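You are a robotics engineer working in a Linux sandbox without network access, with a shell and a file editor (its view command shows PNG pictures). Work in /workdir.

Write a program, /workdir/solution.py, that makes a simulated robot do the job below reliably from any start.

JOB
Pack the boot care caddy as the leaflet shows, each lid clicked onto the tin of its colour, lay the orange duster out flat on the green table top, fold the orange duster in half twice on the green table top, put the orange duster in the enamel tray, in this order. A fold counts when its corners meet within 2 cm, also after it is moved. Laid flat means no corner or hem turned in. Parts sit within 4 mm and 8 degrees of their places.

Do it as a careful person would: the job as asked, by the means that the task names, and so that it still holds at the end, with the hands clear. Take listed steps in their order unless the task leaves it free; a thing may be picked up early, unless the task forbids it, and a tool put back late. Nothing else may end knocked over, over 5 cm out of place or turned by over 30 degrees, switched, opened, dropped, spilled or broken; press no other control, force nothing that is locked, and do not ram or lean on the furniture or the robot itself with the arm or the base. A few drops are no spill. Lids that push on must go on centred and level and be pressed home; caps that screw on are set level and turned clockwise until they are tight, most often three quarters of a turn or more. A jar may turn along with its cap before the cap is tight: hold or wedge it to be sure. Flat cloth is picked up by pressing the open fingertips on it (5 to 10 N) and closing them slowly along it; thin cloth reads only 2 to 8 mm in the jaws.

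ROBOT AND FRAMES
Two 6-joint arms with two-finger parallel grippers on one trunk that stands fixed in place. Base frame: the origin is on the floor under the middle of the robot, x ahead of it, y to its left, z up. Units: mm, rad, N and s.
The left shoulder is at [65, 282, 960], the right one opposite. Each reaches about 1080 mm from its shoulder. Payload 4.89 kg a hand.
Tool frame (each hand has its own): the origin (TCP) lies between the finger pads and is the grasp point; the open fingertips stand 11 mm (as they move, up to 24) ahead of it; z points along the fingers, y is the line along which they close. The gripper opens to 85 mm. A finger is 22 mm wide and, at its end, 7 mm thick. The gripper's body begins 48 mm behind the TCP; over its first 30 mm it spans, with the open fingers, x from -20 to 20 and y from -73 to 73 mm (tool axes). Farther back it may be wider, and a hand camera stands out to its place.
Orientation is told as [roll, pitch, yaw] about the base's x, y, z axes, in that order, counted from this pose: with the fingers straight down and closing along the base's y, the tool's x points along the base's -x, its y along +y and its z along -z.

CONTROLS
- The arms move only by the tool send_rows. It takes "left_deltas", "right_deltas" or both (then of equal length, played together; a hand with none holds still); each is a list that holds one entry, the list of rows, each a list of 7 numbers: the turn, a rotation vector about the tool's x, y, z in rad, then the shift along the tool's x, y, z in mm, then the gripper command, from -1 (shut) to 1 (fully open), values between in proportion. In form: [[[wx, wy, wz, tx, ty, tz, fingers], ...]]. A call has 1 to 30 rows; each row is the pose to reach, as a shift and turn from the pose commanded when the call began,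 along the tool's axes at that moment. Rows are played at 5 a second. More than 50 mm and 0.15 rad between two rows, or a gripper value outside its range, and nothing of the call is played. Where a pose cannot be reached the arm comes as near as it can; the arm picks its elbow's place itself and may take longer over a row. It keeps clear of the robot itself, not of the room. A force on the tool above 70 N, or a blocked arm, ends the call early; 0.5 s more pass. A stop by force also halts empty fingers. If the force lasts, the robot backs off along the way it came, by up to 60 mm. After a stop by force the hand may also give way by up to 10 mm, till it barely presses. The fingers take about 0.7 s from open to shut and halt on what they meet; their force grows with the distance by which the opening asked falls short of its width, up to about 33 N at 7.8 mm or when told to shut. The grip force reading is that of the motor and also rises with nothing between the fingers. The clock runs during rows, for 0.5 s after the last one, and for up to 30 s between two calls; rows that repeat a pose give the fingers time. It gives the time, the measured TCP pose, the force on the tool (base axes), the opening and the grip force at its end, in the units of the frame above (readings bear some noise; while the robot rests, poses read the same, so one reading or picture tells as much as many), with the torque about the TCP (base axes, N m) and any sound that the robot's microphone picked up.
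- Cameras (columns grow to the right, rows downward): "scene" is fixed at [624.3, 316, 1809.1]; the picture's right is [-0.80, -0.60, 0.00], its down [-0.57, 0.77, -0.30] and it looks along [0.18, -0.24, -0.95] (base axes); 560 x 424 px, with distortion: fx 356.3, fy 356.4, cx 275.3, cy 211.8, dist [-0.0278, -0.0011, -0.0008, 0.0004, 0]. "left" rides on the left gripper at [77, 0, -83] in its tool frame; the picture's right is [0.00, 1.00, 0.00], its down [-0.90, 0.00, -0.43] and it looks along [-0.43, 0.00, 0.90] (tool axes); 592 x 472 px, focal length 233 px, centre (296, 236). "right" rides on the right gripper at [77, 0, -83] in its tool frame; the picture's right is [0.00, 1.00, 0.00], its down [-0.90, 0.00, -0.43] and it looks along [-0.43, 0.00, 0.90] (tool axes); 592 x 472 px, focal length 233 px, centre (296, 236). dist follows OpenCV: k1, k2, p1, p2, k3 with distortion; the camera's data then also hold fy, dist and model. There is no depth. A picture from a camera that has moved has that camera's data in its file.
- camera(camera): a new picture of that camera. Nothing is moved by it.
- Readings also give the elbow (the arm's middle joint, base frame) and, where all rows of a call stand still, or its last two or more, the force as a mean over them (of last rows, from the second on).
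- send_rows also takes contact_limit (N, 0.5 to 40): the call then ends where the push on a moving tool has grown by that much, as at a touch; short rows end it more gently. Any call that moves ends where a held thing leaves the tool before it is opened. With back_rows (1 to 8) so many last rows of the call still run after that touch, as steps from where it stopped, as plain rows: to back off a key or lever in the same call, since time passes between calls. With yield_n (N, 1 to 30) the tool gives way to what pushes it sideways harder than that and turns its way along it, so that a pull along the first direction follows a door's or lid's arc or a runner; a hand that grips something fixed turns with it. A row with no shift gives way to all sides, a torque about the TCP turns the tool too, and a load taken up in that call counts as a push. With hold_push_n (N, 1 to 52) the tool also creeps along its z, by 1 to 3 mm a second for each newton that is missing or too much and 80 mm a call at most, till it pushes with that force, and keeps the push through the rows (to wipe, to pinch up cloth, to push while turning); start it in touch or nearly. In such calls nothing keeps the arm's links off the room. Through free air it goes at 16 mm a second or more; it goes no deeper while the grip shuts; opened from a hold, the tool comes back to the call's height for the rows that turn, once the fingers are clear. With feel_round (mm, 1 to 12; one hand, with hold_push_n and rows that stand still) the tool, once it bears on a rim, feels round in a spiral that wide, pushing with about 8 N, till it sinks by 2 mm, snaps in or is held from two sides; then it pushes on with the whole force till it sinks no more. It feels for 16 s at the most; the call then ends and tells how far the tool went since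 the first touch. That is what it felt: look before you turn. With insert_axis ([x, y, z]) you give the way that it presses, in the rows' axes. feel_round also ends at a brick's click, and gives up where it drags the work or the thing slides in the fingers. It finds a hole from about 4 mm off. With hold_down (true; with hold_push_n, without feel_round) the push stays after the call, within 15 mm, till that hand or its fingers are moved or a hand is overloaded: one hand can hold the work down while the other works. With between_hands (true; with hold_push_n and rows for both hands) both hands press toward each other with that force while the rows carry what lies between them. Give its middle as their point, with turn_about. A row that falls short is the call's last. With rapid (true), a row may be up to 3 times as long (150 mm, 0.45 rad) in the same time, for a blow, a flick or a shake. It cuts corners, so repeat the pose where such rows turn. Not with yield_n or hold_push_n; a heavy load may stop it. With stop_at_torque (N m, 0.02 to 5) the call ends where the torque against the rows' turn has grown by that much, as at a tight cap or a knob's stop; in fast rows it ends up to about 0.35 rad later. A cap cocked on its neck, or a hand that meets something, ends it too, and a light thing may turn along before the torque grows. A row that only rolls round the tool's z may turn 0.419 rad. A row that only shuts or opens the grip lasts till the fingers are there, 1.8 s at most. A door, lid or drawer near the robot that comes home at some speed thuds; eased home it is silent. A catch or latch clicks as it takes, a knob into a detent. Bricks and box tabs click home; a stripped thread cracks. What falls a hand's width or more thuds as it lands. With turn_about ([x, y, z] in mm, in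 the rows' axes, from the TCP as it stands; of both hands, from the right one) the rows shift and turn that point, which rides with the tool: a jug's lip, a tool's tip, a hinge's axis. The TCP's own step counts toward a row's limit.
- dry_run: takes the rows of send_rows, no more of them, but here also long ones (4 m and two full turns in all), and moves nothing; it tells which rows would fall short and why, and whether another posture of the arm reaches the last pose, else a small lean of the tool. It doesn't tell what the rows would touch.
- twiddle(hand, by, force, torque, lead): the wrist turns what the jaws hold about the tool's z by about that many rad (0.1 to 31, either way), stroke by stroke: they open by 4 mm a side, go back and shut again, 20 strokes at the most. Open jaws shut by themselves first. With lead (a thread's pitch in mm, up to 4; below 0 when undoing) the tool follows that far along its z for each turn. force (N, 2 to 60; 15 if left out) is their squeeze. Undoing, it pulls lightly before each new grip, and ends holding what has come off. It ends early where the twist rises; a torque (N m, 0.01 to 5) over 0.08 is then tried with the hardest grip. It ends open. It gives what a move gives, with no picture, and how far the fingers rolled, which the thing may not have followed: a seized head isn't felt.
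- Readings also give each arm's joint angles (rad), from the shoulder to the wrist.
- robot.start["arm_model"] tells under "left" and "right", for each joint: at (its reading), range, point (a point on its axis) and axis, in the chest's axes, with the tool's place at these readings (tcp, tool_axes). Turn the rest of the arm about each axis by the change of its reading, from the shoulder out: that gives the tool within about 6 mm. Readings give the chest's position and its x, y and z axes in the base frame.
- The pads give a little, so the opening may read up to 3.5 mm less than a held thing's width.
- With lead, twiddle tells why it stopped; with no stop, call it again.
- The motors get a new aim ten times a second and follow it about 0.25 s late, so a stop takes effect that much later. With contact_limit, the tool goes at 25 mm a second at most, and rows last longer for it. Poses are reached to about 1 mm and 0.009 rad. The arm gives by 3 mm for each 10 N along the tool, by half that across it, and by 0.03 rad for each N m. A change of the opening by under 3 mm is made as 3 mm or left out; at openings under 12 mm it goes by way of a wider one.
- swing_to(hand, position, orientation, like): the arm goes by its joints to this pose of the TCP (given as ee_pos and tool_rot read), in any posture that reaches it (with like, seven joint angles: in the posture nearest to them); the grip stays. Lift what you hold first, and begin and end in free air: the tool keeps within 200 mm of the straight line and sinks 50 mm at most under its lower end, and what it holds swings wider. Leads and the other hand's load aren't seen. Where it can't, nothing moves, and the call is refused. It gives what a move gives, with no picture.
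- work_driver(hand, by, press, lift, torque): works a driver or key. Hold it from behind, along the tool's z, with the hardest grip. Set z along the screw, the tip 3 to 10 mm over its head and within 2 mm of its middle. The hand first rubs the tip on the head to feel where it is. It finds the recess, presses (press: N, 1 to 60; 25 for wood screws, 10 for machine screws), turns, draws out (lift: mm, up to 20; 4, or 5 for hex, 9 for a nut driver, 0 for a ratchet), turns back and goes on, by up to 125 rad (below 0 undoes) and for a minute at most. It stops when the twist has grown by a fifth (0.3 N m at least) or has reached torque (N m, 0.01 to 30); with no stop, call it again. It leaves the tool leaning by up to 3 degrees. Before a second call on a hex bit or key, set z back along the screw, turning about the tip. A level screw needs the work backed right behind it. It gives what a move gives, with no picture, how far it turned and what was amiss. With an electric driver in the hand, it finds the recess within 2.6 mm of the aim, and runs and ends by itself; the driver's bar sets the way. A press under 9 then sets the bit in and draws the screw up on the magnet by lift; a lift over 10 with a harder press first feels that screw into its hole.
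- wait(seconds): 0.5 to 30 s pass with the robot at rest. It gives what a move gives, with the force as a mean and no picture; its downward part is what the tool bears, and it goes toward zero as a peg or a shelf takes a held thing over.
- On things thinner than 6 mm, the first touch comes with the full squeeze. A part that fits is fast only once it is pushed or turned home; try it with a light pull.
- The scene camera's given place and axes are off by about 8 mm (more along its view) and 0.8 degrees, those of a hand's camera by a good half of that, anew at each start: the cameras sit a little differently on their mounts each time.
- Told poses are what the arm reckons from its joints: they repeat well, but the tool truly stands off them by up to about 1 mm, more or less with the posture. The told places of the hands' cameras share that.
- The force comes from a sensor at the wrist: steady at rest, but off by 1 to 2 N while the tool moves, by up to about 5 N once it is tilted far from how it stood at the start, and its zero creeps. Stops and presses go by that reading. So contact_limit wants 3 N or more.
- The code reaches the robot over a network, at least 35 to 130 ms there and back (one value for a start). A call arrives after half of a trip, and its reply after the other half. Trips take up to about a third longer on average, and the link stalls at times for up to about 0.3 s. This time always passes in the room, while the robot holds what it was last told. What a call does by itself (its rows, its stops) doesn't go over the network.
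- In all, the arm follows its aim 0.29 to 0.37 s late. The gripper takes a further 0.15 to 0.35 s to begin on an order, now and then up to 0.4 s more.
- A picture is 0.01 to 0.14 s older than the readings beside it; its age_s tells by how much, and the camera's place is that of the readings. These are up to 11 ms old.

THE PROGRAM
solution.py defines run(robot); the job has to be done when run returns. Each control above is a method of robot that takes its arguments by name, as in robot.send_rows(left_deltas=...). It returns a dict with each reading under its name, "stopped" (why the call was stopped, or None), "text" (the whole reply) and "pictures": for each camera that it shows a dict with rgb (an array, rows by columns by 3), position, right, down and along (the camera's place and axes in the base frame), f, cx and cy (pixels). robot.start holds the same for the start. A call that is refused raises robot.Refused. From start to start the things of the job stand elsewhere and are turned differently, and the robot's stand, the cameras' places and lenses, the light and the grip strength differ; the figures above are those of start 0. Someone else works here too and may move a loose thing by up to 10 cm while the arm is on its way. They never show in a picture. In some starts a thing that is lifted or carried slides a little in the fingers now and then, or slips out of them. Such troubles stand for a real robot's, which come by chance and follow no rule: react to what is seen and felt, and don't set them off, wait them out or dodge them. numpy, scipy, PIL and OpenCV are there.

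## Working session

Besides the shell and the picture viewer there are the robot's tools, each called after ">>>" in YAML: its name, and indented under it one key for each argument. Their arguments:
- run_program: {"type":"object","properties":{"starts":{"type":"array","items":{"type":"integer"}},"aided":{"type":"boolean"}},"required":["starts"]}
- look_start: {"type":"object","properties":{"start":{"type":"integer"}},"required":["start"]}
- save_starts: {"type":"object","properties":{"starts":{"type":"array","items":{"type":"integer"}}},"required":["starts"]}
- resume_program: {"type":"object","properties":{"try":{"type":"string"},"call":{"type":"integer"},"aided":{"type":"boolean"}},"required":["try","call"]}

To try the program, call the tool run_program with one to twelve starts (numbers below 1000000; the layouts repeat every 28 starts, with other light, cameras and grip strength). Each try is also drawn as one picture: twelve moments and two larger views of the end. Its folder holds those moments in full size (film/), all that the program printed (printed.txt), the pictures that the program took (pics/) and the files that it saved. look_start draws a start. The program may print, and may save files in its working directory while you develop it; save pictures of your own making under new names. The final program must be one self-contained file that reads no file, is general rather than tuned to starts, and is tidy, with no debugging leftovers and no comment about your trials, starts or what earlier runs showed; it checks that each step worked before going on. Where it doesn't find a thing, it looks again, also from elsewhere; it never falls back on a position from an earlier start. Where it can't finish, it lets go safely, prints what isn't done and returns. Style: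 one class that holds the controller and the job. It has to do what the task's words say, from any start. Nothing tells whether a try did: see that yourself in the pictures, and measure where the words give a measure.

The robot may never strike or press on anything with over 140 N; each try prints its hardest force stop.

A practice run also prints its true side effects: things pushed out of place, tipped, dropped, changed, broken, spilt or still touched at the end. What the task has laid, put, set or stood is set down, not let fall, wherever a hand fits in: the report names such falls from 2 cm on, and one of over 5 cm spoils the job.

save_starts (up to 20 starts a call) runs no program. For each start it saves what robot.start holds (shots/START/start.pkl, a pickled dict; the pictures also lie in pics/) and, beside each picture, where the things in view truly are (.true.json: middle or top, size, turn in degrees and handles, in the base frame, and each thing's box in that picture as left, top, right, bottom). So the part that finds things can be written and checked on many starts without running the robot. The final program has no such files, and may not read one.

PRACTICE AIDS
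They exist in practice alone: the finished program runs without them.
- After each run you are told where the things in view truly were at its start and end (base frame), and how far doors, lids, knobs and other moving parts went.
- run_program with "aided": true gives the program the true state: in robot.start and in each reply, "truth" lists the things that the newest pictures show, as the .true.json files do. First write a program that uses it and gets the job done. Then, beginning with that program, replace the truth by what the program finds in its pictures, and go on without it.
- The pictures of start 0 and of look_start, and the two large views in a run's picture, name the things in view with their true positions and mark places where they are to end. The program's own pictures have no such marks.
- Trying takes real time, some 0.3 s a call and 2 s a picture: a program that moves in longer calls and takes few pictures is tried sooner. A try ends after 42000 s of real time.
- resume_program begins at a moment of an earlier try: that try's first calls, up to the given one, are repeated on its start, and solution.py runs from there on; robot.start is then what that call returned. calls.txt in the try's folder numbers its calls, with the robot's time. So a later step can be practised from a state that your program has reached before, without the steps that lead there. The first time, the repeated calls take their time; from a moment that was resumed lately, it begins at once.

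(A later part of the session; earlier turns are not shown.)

View /workdir/v/a.png

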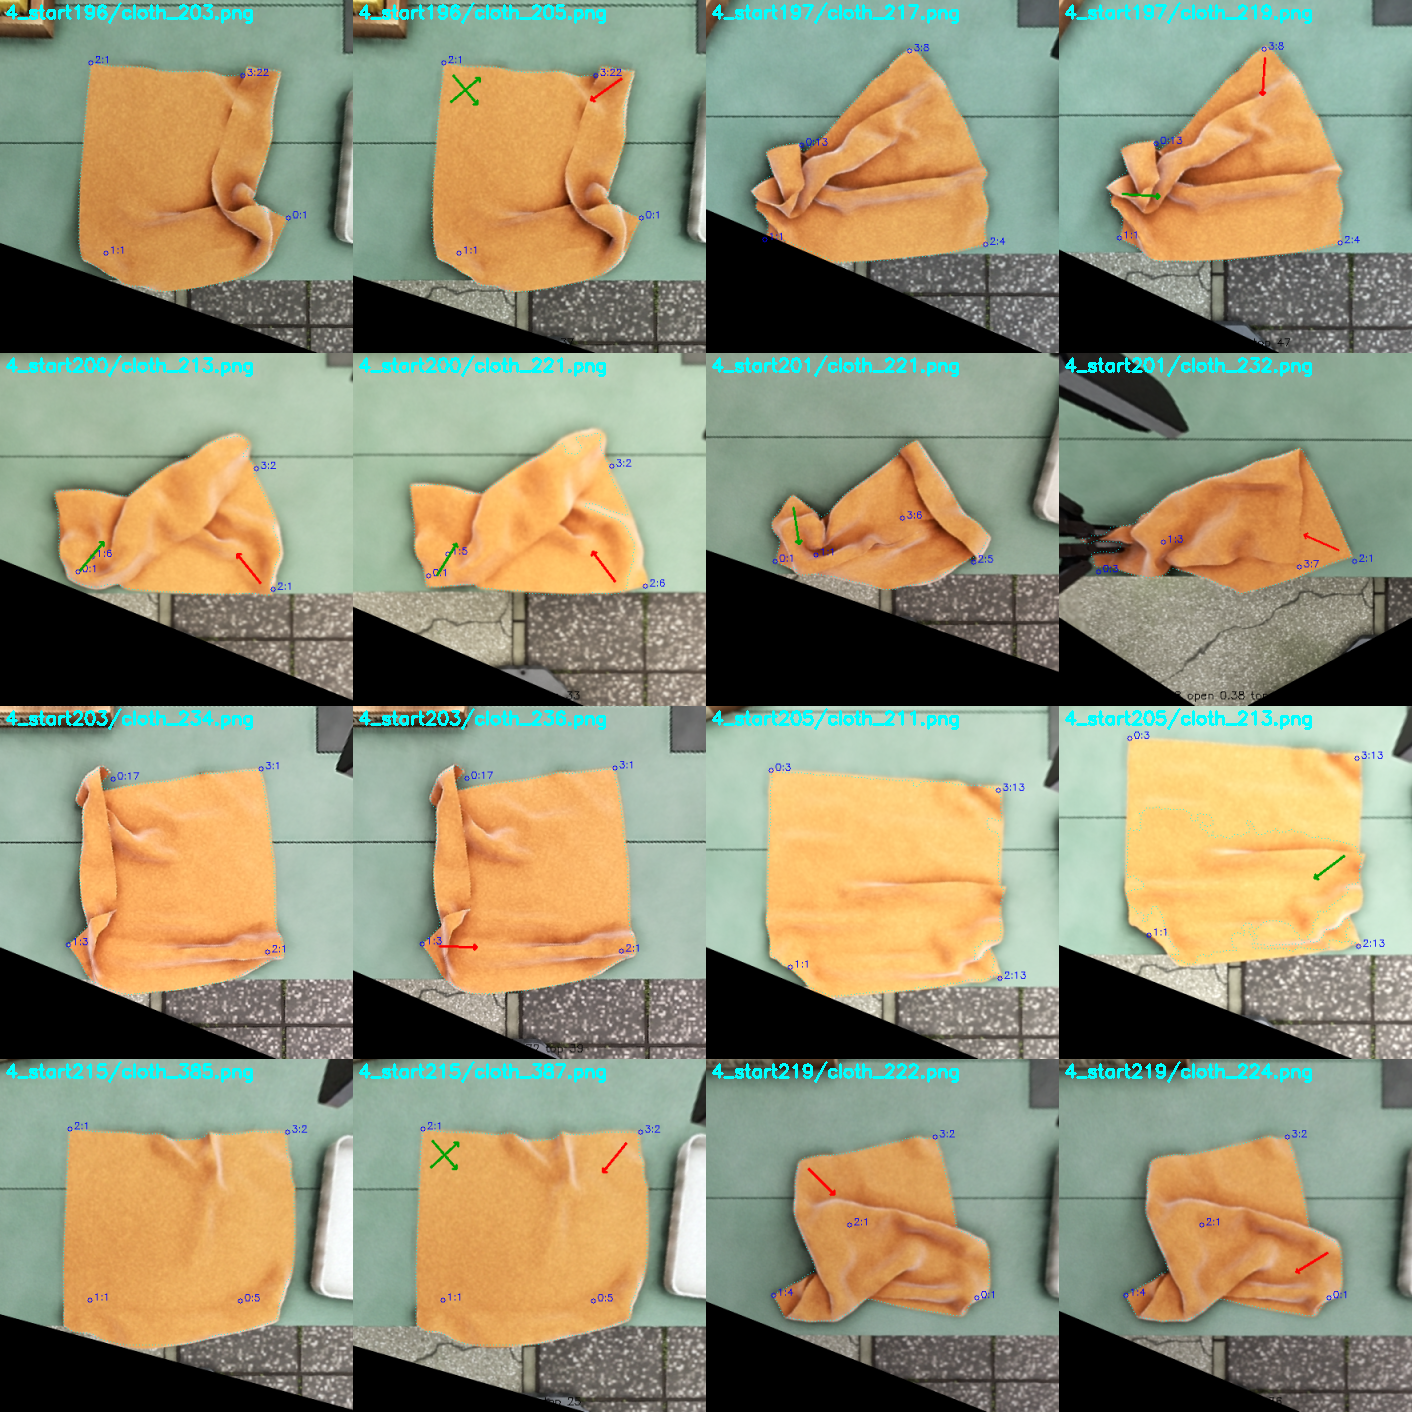

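```bash
cd /workdir && wc -l src/*.py && cat src/a_head.py src/b_motion.py
```

```text
   206 src/a_head.py
   165 src/b_motion.py
   257 src/c_vision.py
   161 src/d_survey.py
   235 src/e_caddy.py
   774 src/f_cloth.py
    19 src/y_run.py
   110 src/z_debug.py
  1927 total
"""Packs the boot care caddy, then flattens and folds the duster and lays it in the tray."""
import itertools
from types import SimpleNamespace

import cv2
import numpy as np
from scipy import ndimage
from scipy.optimize import least_squares
from scipy.spatial.transform import Rotation

TABLE, TABLE_DEPTH = 740.0, 520.0
UP = np.array([0.0, 0.0, 1.0])
DOWNWARD = np.diag([-1.0, 1.0, -1.0])
SIDE, OTHER = {"left": 1, "right": -1}, {"left": "right", "right": "left"}
LENS = np.array([77.0, 0.0, -83.0])

# Half length, half width and height of each shape, whose frame sits in the middle of its foot.
SIZE = {"caddy": (125, 58, 26), "tin": (25, 25, 34), "lid": (28.5, 28.5, 12),
        "brush": (48, 14, 34), "bottle": (14, 14, 75), "tray": (100, 95, 25)}
# Where the foot of each part belongs in the caddy's frame, in the order of the leaflet.
SEATS = {"black tin": (-92, 22, 12), "red tin": (-24, 22, 12), "green tin": (44, 22, 12),
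         "black lid": (-92, 22, 38), "red lid": (-24, 22, 38), "green lid": (44, 22, 38),
         "black brush": (-62, -35, 12), "yellow brush": (62, -35, 12), "oil bottle": (103, 22, 12)}
# Height of the fingertips over the foot of a part when it is gripped.
GRIP_HEIGHT = {"tin": 18, "lid": 2, "brush": 19, "bottle": 27}
CADDY, TRAY = "wooden caddy", "white tray"
# The length of the duster's side.
SHEET = 300.0
# How often the duster is looked at and worked on before it is given up.
ROUNDS = 30
# The bottle's outline as radius and height, from its foot to the top of its cap.
BOTTLE = np.array([(0, 0.9), (14, 0.9), (14, 15.3), (14, 44), (13.8, 51), (8.8, 62.5), (8.8, 73.6), (0, 73.6)])


def unit(v):
    return v / np.maximum(np.linalg.norm(v, axis=-1, keepdims=True), 1e-9)


def turn(vector):
    return Rotation.from_rotvec(vector).as_matrix()


def spin(angle):
    return turn(angle * UP)


def wrap(angle):
    return (angle + np.pi) % (2 * np.pi) - np.pi


def heading(v):
    return np.arctan2(v[1], v[0])


def ramp(x, low, high):
    return np.clip((x - low) / (high - low), 0, 1)


def toward(angle):
    return np.array([np.cos(angle), np.sin(angle)])


def patch(xs, ys):
    """Points that cover a level rectangle."""
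    return np.array(list(itertools.product(np.linspace(*xs, 7), np.linspace(*ys, 7))))


def depth_in(rim, place):
    """How far a place lies within an outline."""
    return cv2.pointPolygonTest(rim.astype(np.float32), tuple(map(float, place)), True)


def at(xy, z):
    return np.array([xy[0], xy[1], z], float)


def shape_of(name):
    return name.split()[-1]


def circle(radius, z, count, centre=(0, 0)):
    """Points on a level circle, with their tangents."""
    angles = (np.arange(count) + 0.5) * 2 * np.pi / count
    out = np.stack([np.cos(angles), np.sin(angles), 0 * angles], 1)
    return at(centre, z) + radius * out, np.cross(UP, out)


def stretch(a, b, count):
    """Points along a straight edge, short of its ends, with their tangents."""
    a, b = np.asarray(a, float), np.asarray(b, float)
    share = (np.arange(count)[:, None] + 1) / (count + 1)
    return a + share * (b - a), np.tile(unit(b - a), (count, 1))


def rectangle(half_x, half_y, z, gap, centre=(0, 0)):
    """The four sides of a level rectangle, counter-clockwise."""
    corners = [at(centre, z) + (sx * half_x, sy * half_y, 0) for sx, sy in ((-1, -1), (1, -1), (1, 1), (-1, 1))]
    return [stretch(a, b, max(4, int(np.linalg.norm(b - a) / gap)))
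            for a, b in zip(corners, corners[1:] + corners[:1])]


def distance_to(shape, points):
    """Signed distance from points, given in a shape's frame, to its bounding solid."""
    half_x, half_y, height = SIZE[shape]
    if half_x == half_y:
        radius = np.interp(points[..., 2], *BOTTLE[4:7].T[::-1]) if shape == "bottle" else half_x
        sides = [np.hypot(points[..., 0], points[..., 1]) - radius]
    else:
        sides = [abs(points[..., 0]) - half_x, abs(points[..., 1]) - half_y]
    sides = np.stack(sides + [abs(points[..., 2] - height / 2) - height / 2])
    return np.linalg.norm(np.maximum(sides, 0), axis=0) + np.minimum(sides.max(0), 0)


def outline(name, eye):
    """Edges of a thing as seen from eye: points, tangents and whether they brighten outward."""
    shape, edges = shape_of(name), []
    if shape == "lid":
        edges = [(*circle(16.75, 12, 36), 1), (*circle(20.3, 12, 36), -1)]
    elif shape == "tin":
        far = np.linalg.norm(eye) > 170
        edges = [(*circle(24.6, 34, 48), -1)] + [(*circle(22.15, 34, 48), 1)] * int(far and name != "green tin")
    elif name == "black brush":
        edges = [(*side, 0) for side in rectangle(46.7, 13.2, 33.8, 4) for _ in range(3 if side[1][0, 1] else 1)]
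    elif shape == "brush":
        for top, low in zip(rectangle(47.5, 13.7, 33.3, 4), rectangle(47.7, 14, 20, 4)):
            facing = np.cross(top[1][0], UP) @ (eye - top[0][0]) > 0
            side = top if not facing else (low[0][::2], low[1][::2])
            edges += [(*side, 0)] * (3 if side[1][0, 1] else 1)
    elif shape == "tray":
        for top, low in zip(rectangle(100, 95, 25, 8), rectangle(100, 95, 1, 8)):
            points, tangents = low if np.cross(top[1][0], UP) @ (eye - top[0][0]) > 0 else top
            edges += [(points[2:-2], tangents[2:-2], -1)]
    elif shape == "caddy":
        for top, low in zip(rectangle(125.2, 58.2, 26, 6), rectangle(125, 58, 0, 12)):
            facing = np.cross(top[1][0], UP) @ (eye - top[0][0]) > 0
            edges += [(*top, 0)] + [(*low, 0)] * int(facing)
        for part, seat in SEATS.items():
            if shape_of(part) == "brush":
                edges += [(*side, 0) for side in rectangle(48.8, 14.85, 26, 6, seat)]
            elif shape_of(part) != "lid":
                radius = SIZE[shape_of(part)][0] * 1.012 + 0.35
                edges += [(*circle(radius, 26, int(radius * 1.2), seat), 0)]
    else:
        rim, tangents = circle(1, 0, 28)
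        facing = []
        for (r0, z0), (r1, z1) in zip(BOTTLE, BOTTLE[1:]):
            facing.append((z1 - z0) * (rim @ eye - r0) - (r1 - r0) * (eye[2] - z0) > 0)
            limb = (r0 + (r1 - r0) * (eye[2] - z0) / (z1 - z0)) / np.hypot(*eye[:2]) if z1 > z0 else 2
            for side in (-1, 1) if abs(limb) < 1 else ():
                out = spin(heading(eye) + side * np.arccos(limb))[:, 0]
                edges += [(*stretch(r0 * out + z0 * UP, r1 * out + z1 * UP, int((z1 - z0) / 3)), 0)]
        for (r, z), below, above in zip(BOTTLE[1:], facing, facing[1:]):
            shown = (below != above) | (below & (z in BOTTLE[[2, 3, 5], 1]))
            edges += [((r * rim + z * UP)[shown], tangents[shown], 0)]
    points, tangents = (np.concatenate([edge[k] for edge in edges]) for k in (0, 1))
    return points, tangents, np.concatenate([np.full(len(edge[0]), edge[2]) for edge in edges])


def fingertip(width):
    """How far the fingertips stand ahead of the TCP at this opening."""
    return np.sqrt(57.0 ** 2 - (width / 2 - 5) ** 2) - 31.9


def hand_hulls(width):
    """Corners of convex pieces that together cover the gripper, in the tool frame."""
    tip, half = fingertip(width), width / 2
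    pieces = [[(11, half, tip), (11, half + 7, tip), (11, half, tip - 38), (11, half + 11, tip - 33)],
              [(14, half + 2, tip - 38), (14, half + 24, tip - 33), (20, half, tip - 46),
               (20, 8, -58), (14, half + 30, tip - 52), (14, max(half + 31, 50), -62)]]
    hulls = [np.array([(sx * x, side * y, z) for x, y, z in piece for sx in (-1, 1)], float)
             for piece in pieces for side in (-1, 1)]
    return hulls + [np.array(list(itertools.product((-30, 30), (-36, 36), (-70, -54))), float)]


def tool_axes(yaw, pitch=0.0):
    """Fingers down, the camera's side facing away from yaw; pitch leans the fingertips toward yaw."""
    return spin(yaw) @ turn((0, -pitch, 0)) @ DOWNWARD


def pointing(direction, lean):
    """The rotation vector that leans downward fingers so far toward a heading."""
    return lean * np.cross(at(toward(direction), 0), UP)


def split(axes):
    """The level rotation vector and the yaw that make up a tool's orientation."""
    sideways = np.cross(-UP, axes[:, 2])
    lean = unit(sideways) * np.arctan2(np.linalg.norm(sideways), -axes[2, 2])
    return lean, heading(-(turn(-lean) @ axes)[:, 0])


def compose(outer, inner):
    return outer[0] + outer[1] @ inner[0], outer[1] @ inner[1]


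def invert(pose):
    return -pose[0] @ pose[1], pose[1].T


def raised(pose, by):
    return pose[0] + by * UP, pose[1]


class Job:
    """The controller and the job."""

    def __init__(self, robot):
        self.robot = robot
        self.state = dict(robot.start)
        self.opening = {hand: 85.0 for hand in SIDE}
        self.table_colour, self.mount, self.calibrated = {}, {}, set()
        self.heard = []
        self.things, self.packed = {}, []
        self.table = None
        self.packer = "left"
        self.pinched, self.nipped = {}, set()
        self.ground = self.bench = self.duster = self.crease = None
        self.lifts = itertools.count()

    # ---------------------------------------------------------------- moving

    def pose(self, hand):
        axes = Rotation.from_euler("xyz", self.state[hand + "_tool_rot"]).as_matrix() @ DOWNWARD
        return np.array(self.state[hand + "_ee_pos"], float), axes

    def width(self, hand):
        return float(np.clip(self.state[hand + "_width"], 0, 85))

    def force(self, hand):
        return np.array(self.state[hand + "_contact_force"], float)

    def shoulder(self, hand):
        return np.array(self.state["chest position"]) + (60, 420 * SIDE[hand], 0)

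    def posture(self, hand, pose):
        """The stretch from shoulder to wrist, the arm's heading and the wrist's roll and bend for a tool pose."""
        position, axes = pose
        x, y, z = position - 242 * axes[:, 2] - self.shoulder(hand)
        radius = np.sqrt(max(x * x + y * y - 133.5 ** 2, 1))
        bearing = np.arctan2(y, x) + SIDE[hand] * np.arctan2(133.5, radius)
        cos, sin = np.cos(bearing), np.sin(bearing)
        link = axes.T @ (-sin, cos, 0)
        link = np.array([-link[1], link[0], 0]) / max(np.hypot(link[0], link[1]), 1e-6)
        offset = 100 * axes @ link
        out = offset[0] * cos + offset[1] * sin
        reach = np.hypot(radius - out, z - offset[2])
        forearm = np.arccos(np.clip((reach ** 2 + 392 ** 2 - 425 ** 2) / (2 * 392 * reach), -1, 1))
        bend = np.arctan2(radius - out, z - offset[2]) + forearm + np.arctan2(offset[2], out)
        return reach, bearing, np.arctan2(link[1], -link[0]), bend

    def reaches(self, hand, pose, margin=0):
        reach, _, roll, bend = self.posture(hand, pose)
        return 170 < reach < 811 - margin and abs(roll) < 2.75 and bend < 4.68

    def limbs(self, hand, pose):
        """Balls that cover the forearm, wrist and hand at a tool pose, as centres and radii."""
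        position, axes = pose
        bearing = spin(self.posture(hand, pose)[1])
        inward = -SIDE[hand] * bearing[:, 1]
        link = unit(np.cross(axes[:, 2], bearing[:, 1])) * np.sign(-axes[2, 2])
        third = position - 242 * axes[:, 2]
        second = third - 100 * link
        first = second - 127 * inward
        span = first - self.shoulder(hand)
        length = min(np.linalg.norm(span), 816)
        along = (length ** 2 + 425 ** 2 - 392 ** 2) / (2 * length)
        elbow = (self.shoulder(hand) + along * unit(span)
                 + np.sqrt(max(425 ** 2 - along ** 2, 0)) * np.cross(unit(span), bearing[:, 1]))
        pieces = [(elbow, first, 46), (first - 20 * inward, second, 48), (second - 20 * link, third, 48),
                  (third - 20 * axes[:, 2], position - 80 * axes[:, 2], 48),
                  (position + axes @ (0, -35, -40), position + axes @ (0, 35, -40), 25),
                  (position + axes @ (40, 0, -110), position + axes @ LENS, 32)]
        return (np.concatenate([np.linspace(a, b, 8) for a, b, _ in pieces]),
                np.repeat([radius for *_, radius in pieces], 8))

    def gap(self, poses):
        """The room between the two arms at these tool poses."""
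        (left, left_radii), (right, right_radii) = (self.limbs(hand, poses[hand]) for hand in SIDE)
        return (np.linalg.norm(left[:, None] - right, axis=-1) - left_radii[:, None] - right_radii).min()

    def path(self, hand, start, goal, step=45.0):
        """Poses from start to goal, turning the way round that the wrist allows."""
        (lean0, yaw0), (lean1, yaw1) = split(start[1]), split(goal[1])
        (bearing0, roll0), (bearing1, roll1) = self.posture(hand, start)[1:3], self.posture(hand, goal)[1:3]
        likely = wrap(bearing1 - bearing0) - (roll1 - roll0)
        swing = likely + wrap(yaw1 - yaw0 - likely)
        count = int(max(np.linalg.norm(goal[0] - start[0]) / step,
                        np.hypot(swing, np.linalg.norm(lean1 - lean0)) / 0.135)) + 1
        poses = []
        for share in np.arange(1, count + 1) / count:
            position = start[0] + share * (goal[0] - start[0])
            axes = turn(lean0 + share * (lean1 - lean0)) @ tool_axes(yaw0 + share * swing)
            poses.append((position, axes))
        return poses

    def within_reach(self, hand, pose):
        """The pose, drawn toward the shoulder as far as the arm needs."""
        inward = unit((self.shoulder(hand) - pose[0]) * (1, 1, 0))
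        for _ in range(3):
            pose = pose[0] + inward * max(self.posture(hand, pose)[0] - 812, 0), pose[1]
        return pose

    def play(self, tracks, **options):
        """Plays each hand's list of (position, axes, opening); tells why it stopped early, if it did."""
        count = max(map(len, tracks.values()))
        tracks = {hand: track + track[-1:] * (count - len(track)) for hand, track in tracks.items()}
        origins = {hand: self.pose(hand) for hand in SIDE}
        gaps = [self.gap({**origins, **{hand: track[row][:2] for hand, track in tracks.items()}}) for row in range(count)]
        if min(gaps) < min(12, self.gap(origins) - 3):
            raise RuntimeError("the arms would meet")
        for first in range(0, count, 30):
            deltas = {}
            for hand, track in tracks.items():
                rows, (origin, frame) = track[first:first + 30], origins[hand]
                deltas[hand + "_deltas"] = [[[*Rotation.from_matrix(frame.T @ axes).as_rotvec().tolist(),
                                              *((position - origin) @ frame).tolist(), 2 * opening / 85 - 1]
                                             for position, axes, opening in rows]]
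                origins[hand], self.opening[hand] = rows[-1][:2], rows[-1][2]
            self.state.update(self.robot.send_rows(**deltas, **options))
            self.heard += [line for line in self.state["text"].splitlines() if line.startswith("heard")]
            if self.state["stopped"]:
                break
        return self.state["stopped"]

    def route(self, hand, goals, step=45.0):
        poses = [self.pose(hand)]
        for goal in goals:
            poses += self.path(hand, poses[-1], goal, step)
        rows = poses[:1]
        for pose in poses[1:]:
            rows += self.path(hand, rows[-1], self.within_reach(hand, pose), 49.0)
        return rows[1:]

    def move(self, hand, *goals, opening=None, step=45.0, settle=0, **options):
        opening = self.opening[hand] if opening is None else float(opening)
        track = [(*pose, opening) for pose in self.route(hand, goals, step)]
        return self.play({hand: track + track[-1:] * settle}, **options)

    def grip(self, hand, opening, rows=2):
        return self.play({hand: [(*self.pose(hand), float(opening))] * rows})

    def travel(self, hand, goal, height, **options):
        """Goes to a pose with the TCP no lower than height while it moves sideways."""
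        here = self.pose(hand)
        goals = [raised(here, height - here[0][2])] if here[0][2] < height - 2 else []
        goals += [raised(goal, height - goal[0][2])] if goal[0][2] < height - 2 else []
        return self.move(hand, *goals, goal, **options)

    def press(self, hand, force, rows, **options):
        """Pushes straight down with this force."""
        position, axes = self.pose(hand)
        return self.play({hand: [(position, axes, self.opening[hand])] * rows},
                         hold_push_n=force, insert_axis=(-UP @ axes).tolist(), **options)

    def park(self, hand):
        """Takes a hand out of the way, high up in front of its own shoulder."""
        place = at(self.shoulder(hand) + (400, 0, 0), TABLE + 290)
        if np.linalg.norm(self.pose(hand)[0] - place) > 20:
            self.travel(hand, (place, tool_axes(0)), TABLE + 160)

    def room(self, pose, opening, things):
        """How much room the hand has at a pose, from these things and from the leaflets behind the table."""
        hulls = hand_hulls(opening)
        local = np.concatenate([((hull[:, None] + hull) / 2)[np.triu_indices(len(hull))] for hull in hulls] + [[LENS]])
        points = pose[0] + local @ pose[1].T
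        girth = np.where(np.arange(len(points)) == len(points) - 1, 30, 0)
        gaps = [self.table.back - 35 + 0.25 * (points[:, 2] - TABLE) - points @ self.table.axes[:, 1]]
        gaps += [distance_to(shape_of(name), (points - position) @ axes) for name, (position, axes) in things.items()
                 if np.linalg.norm(position[:2] - pose[0][:2]) < 130 + SIZE[shape_of(name)][0]]
        return (np.min(gaps, 0) - girth).min()
```

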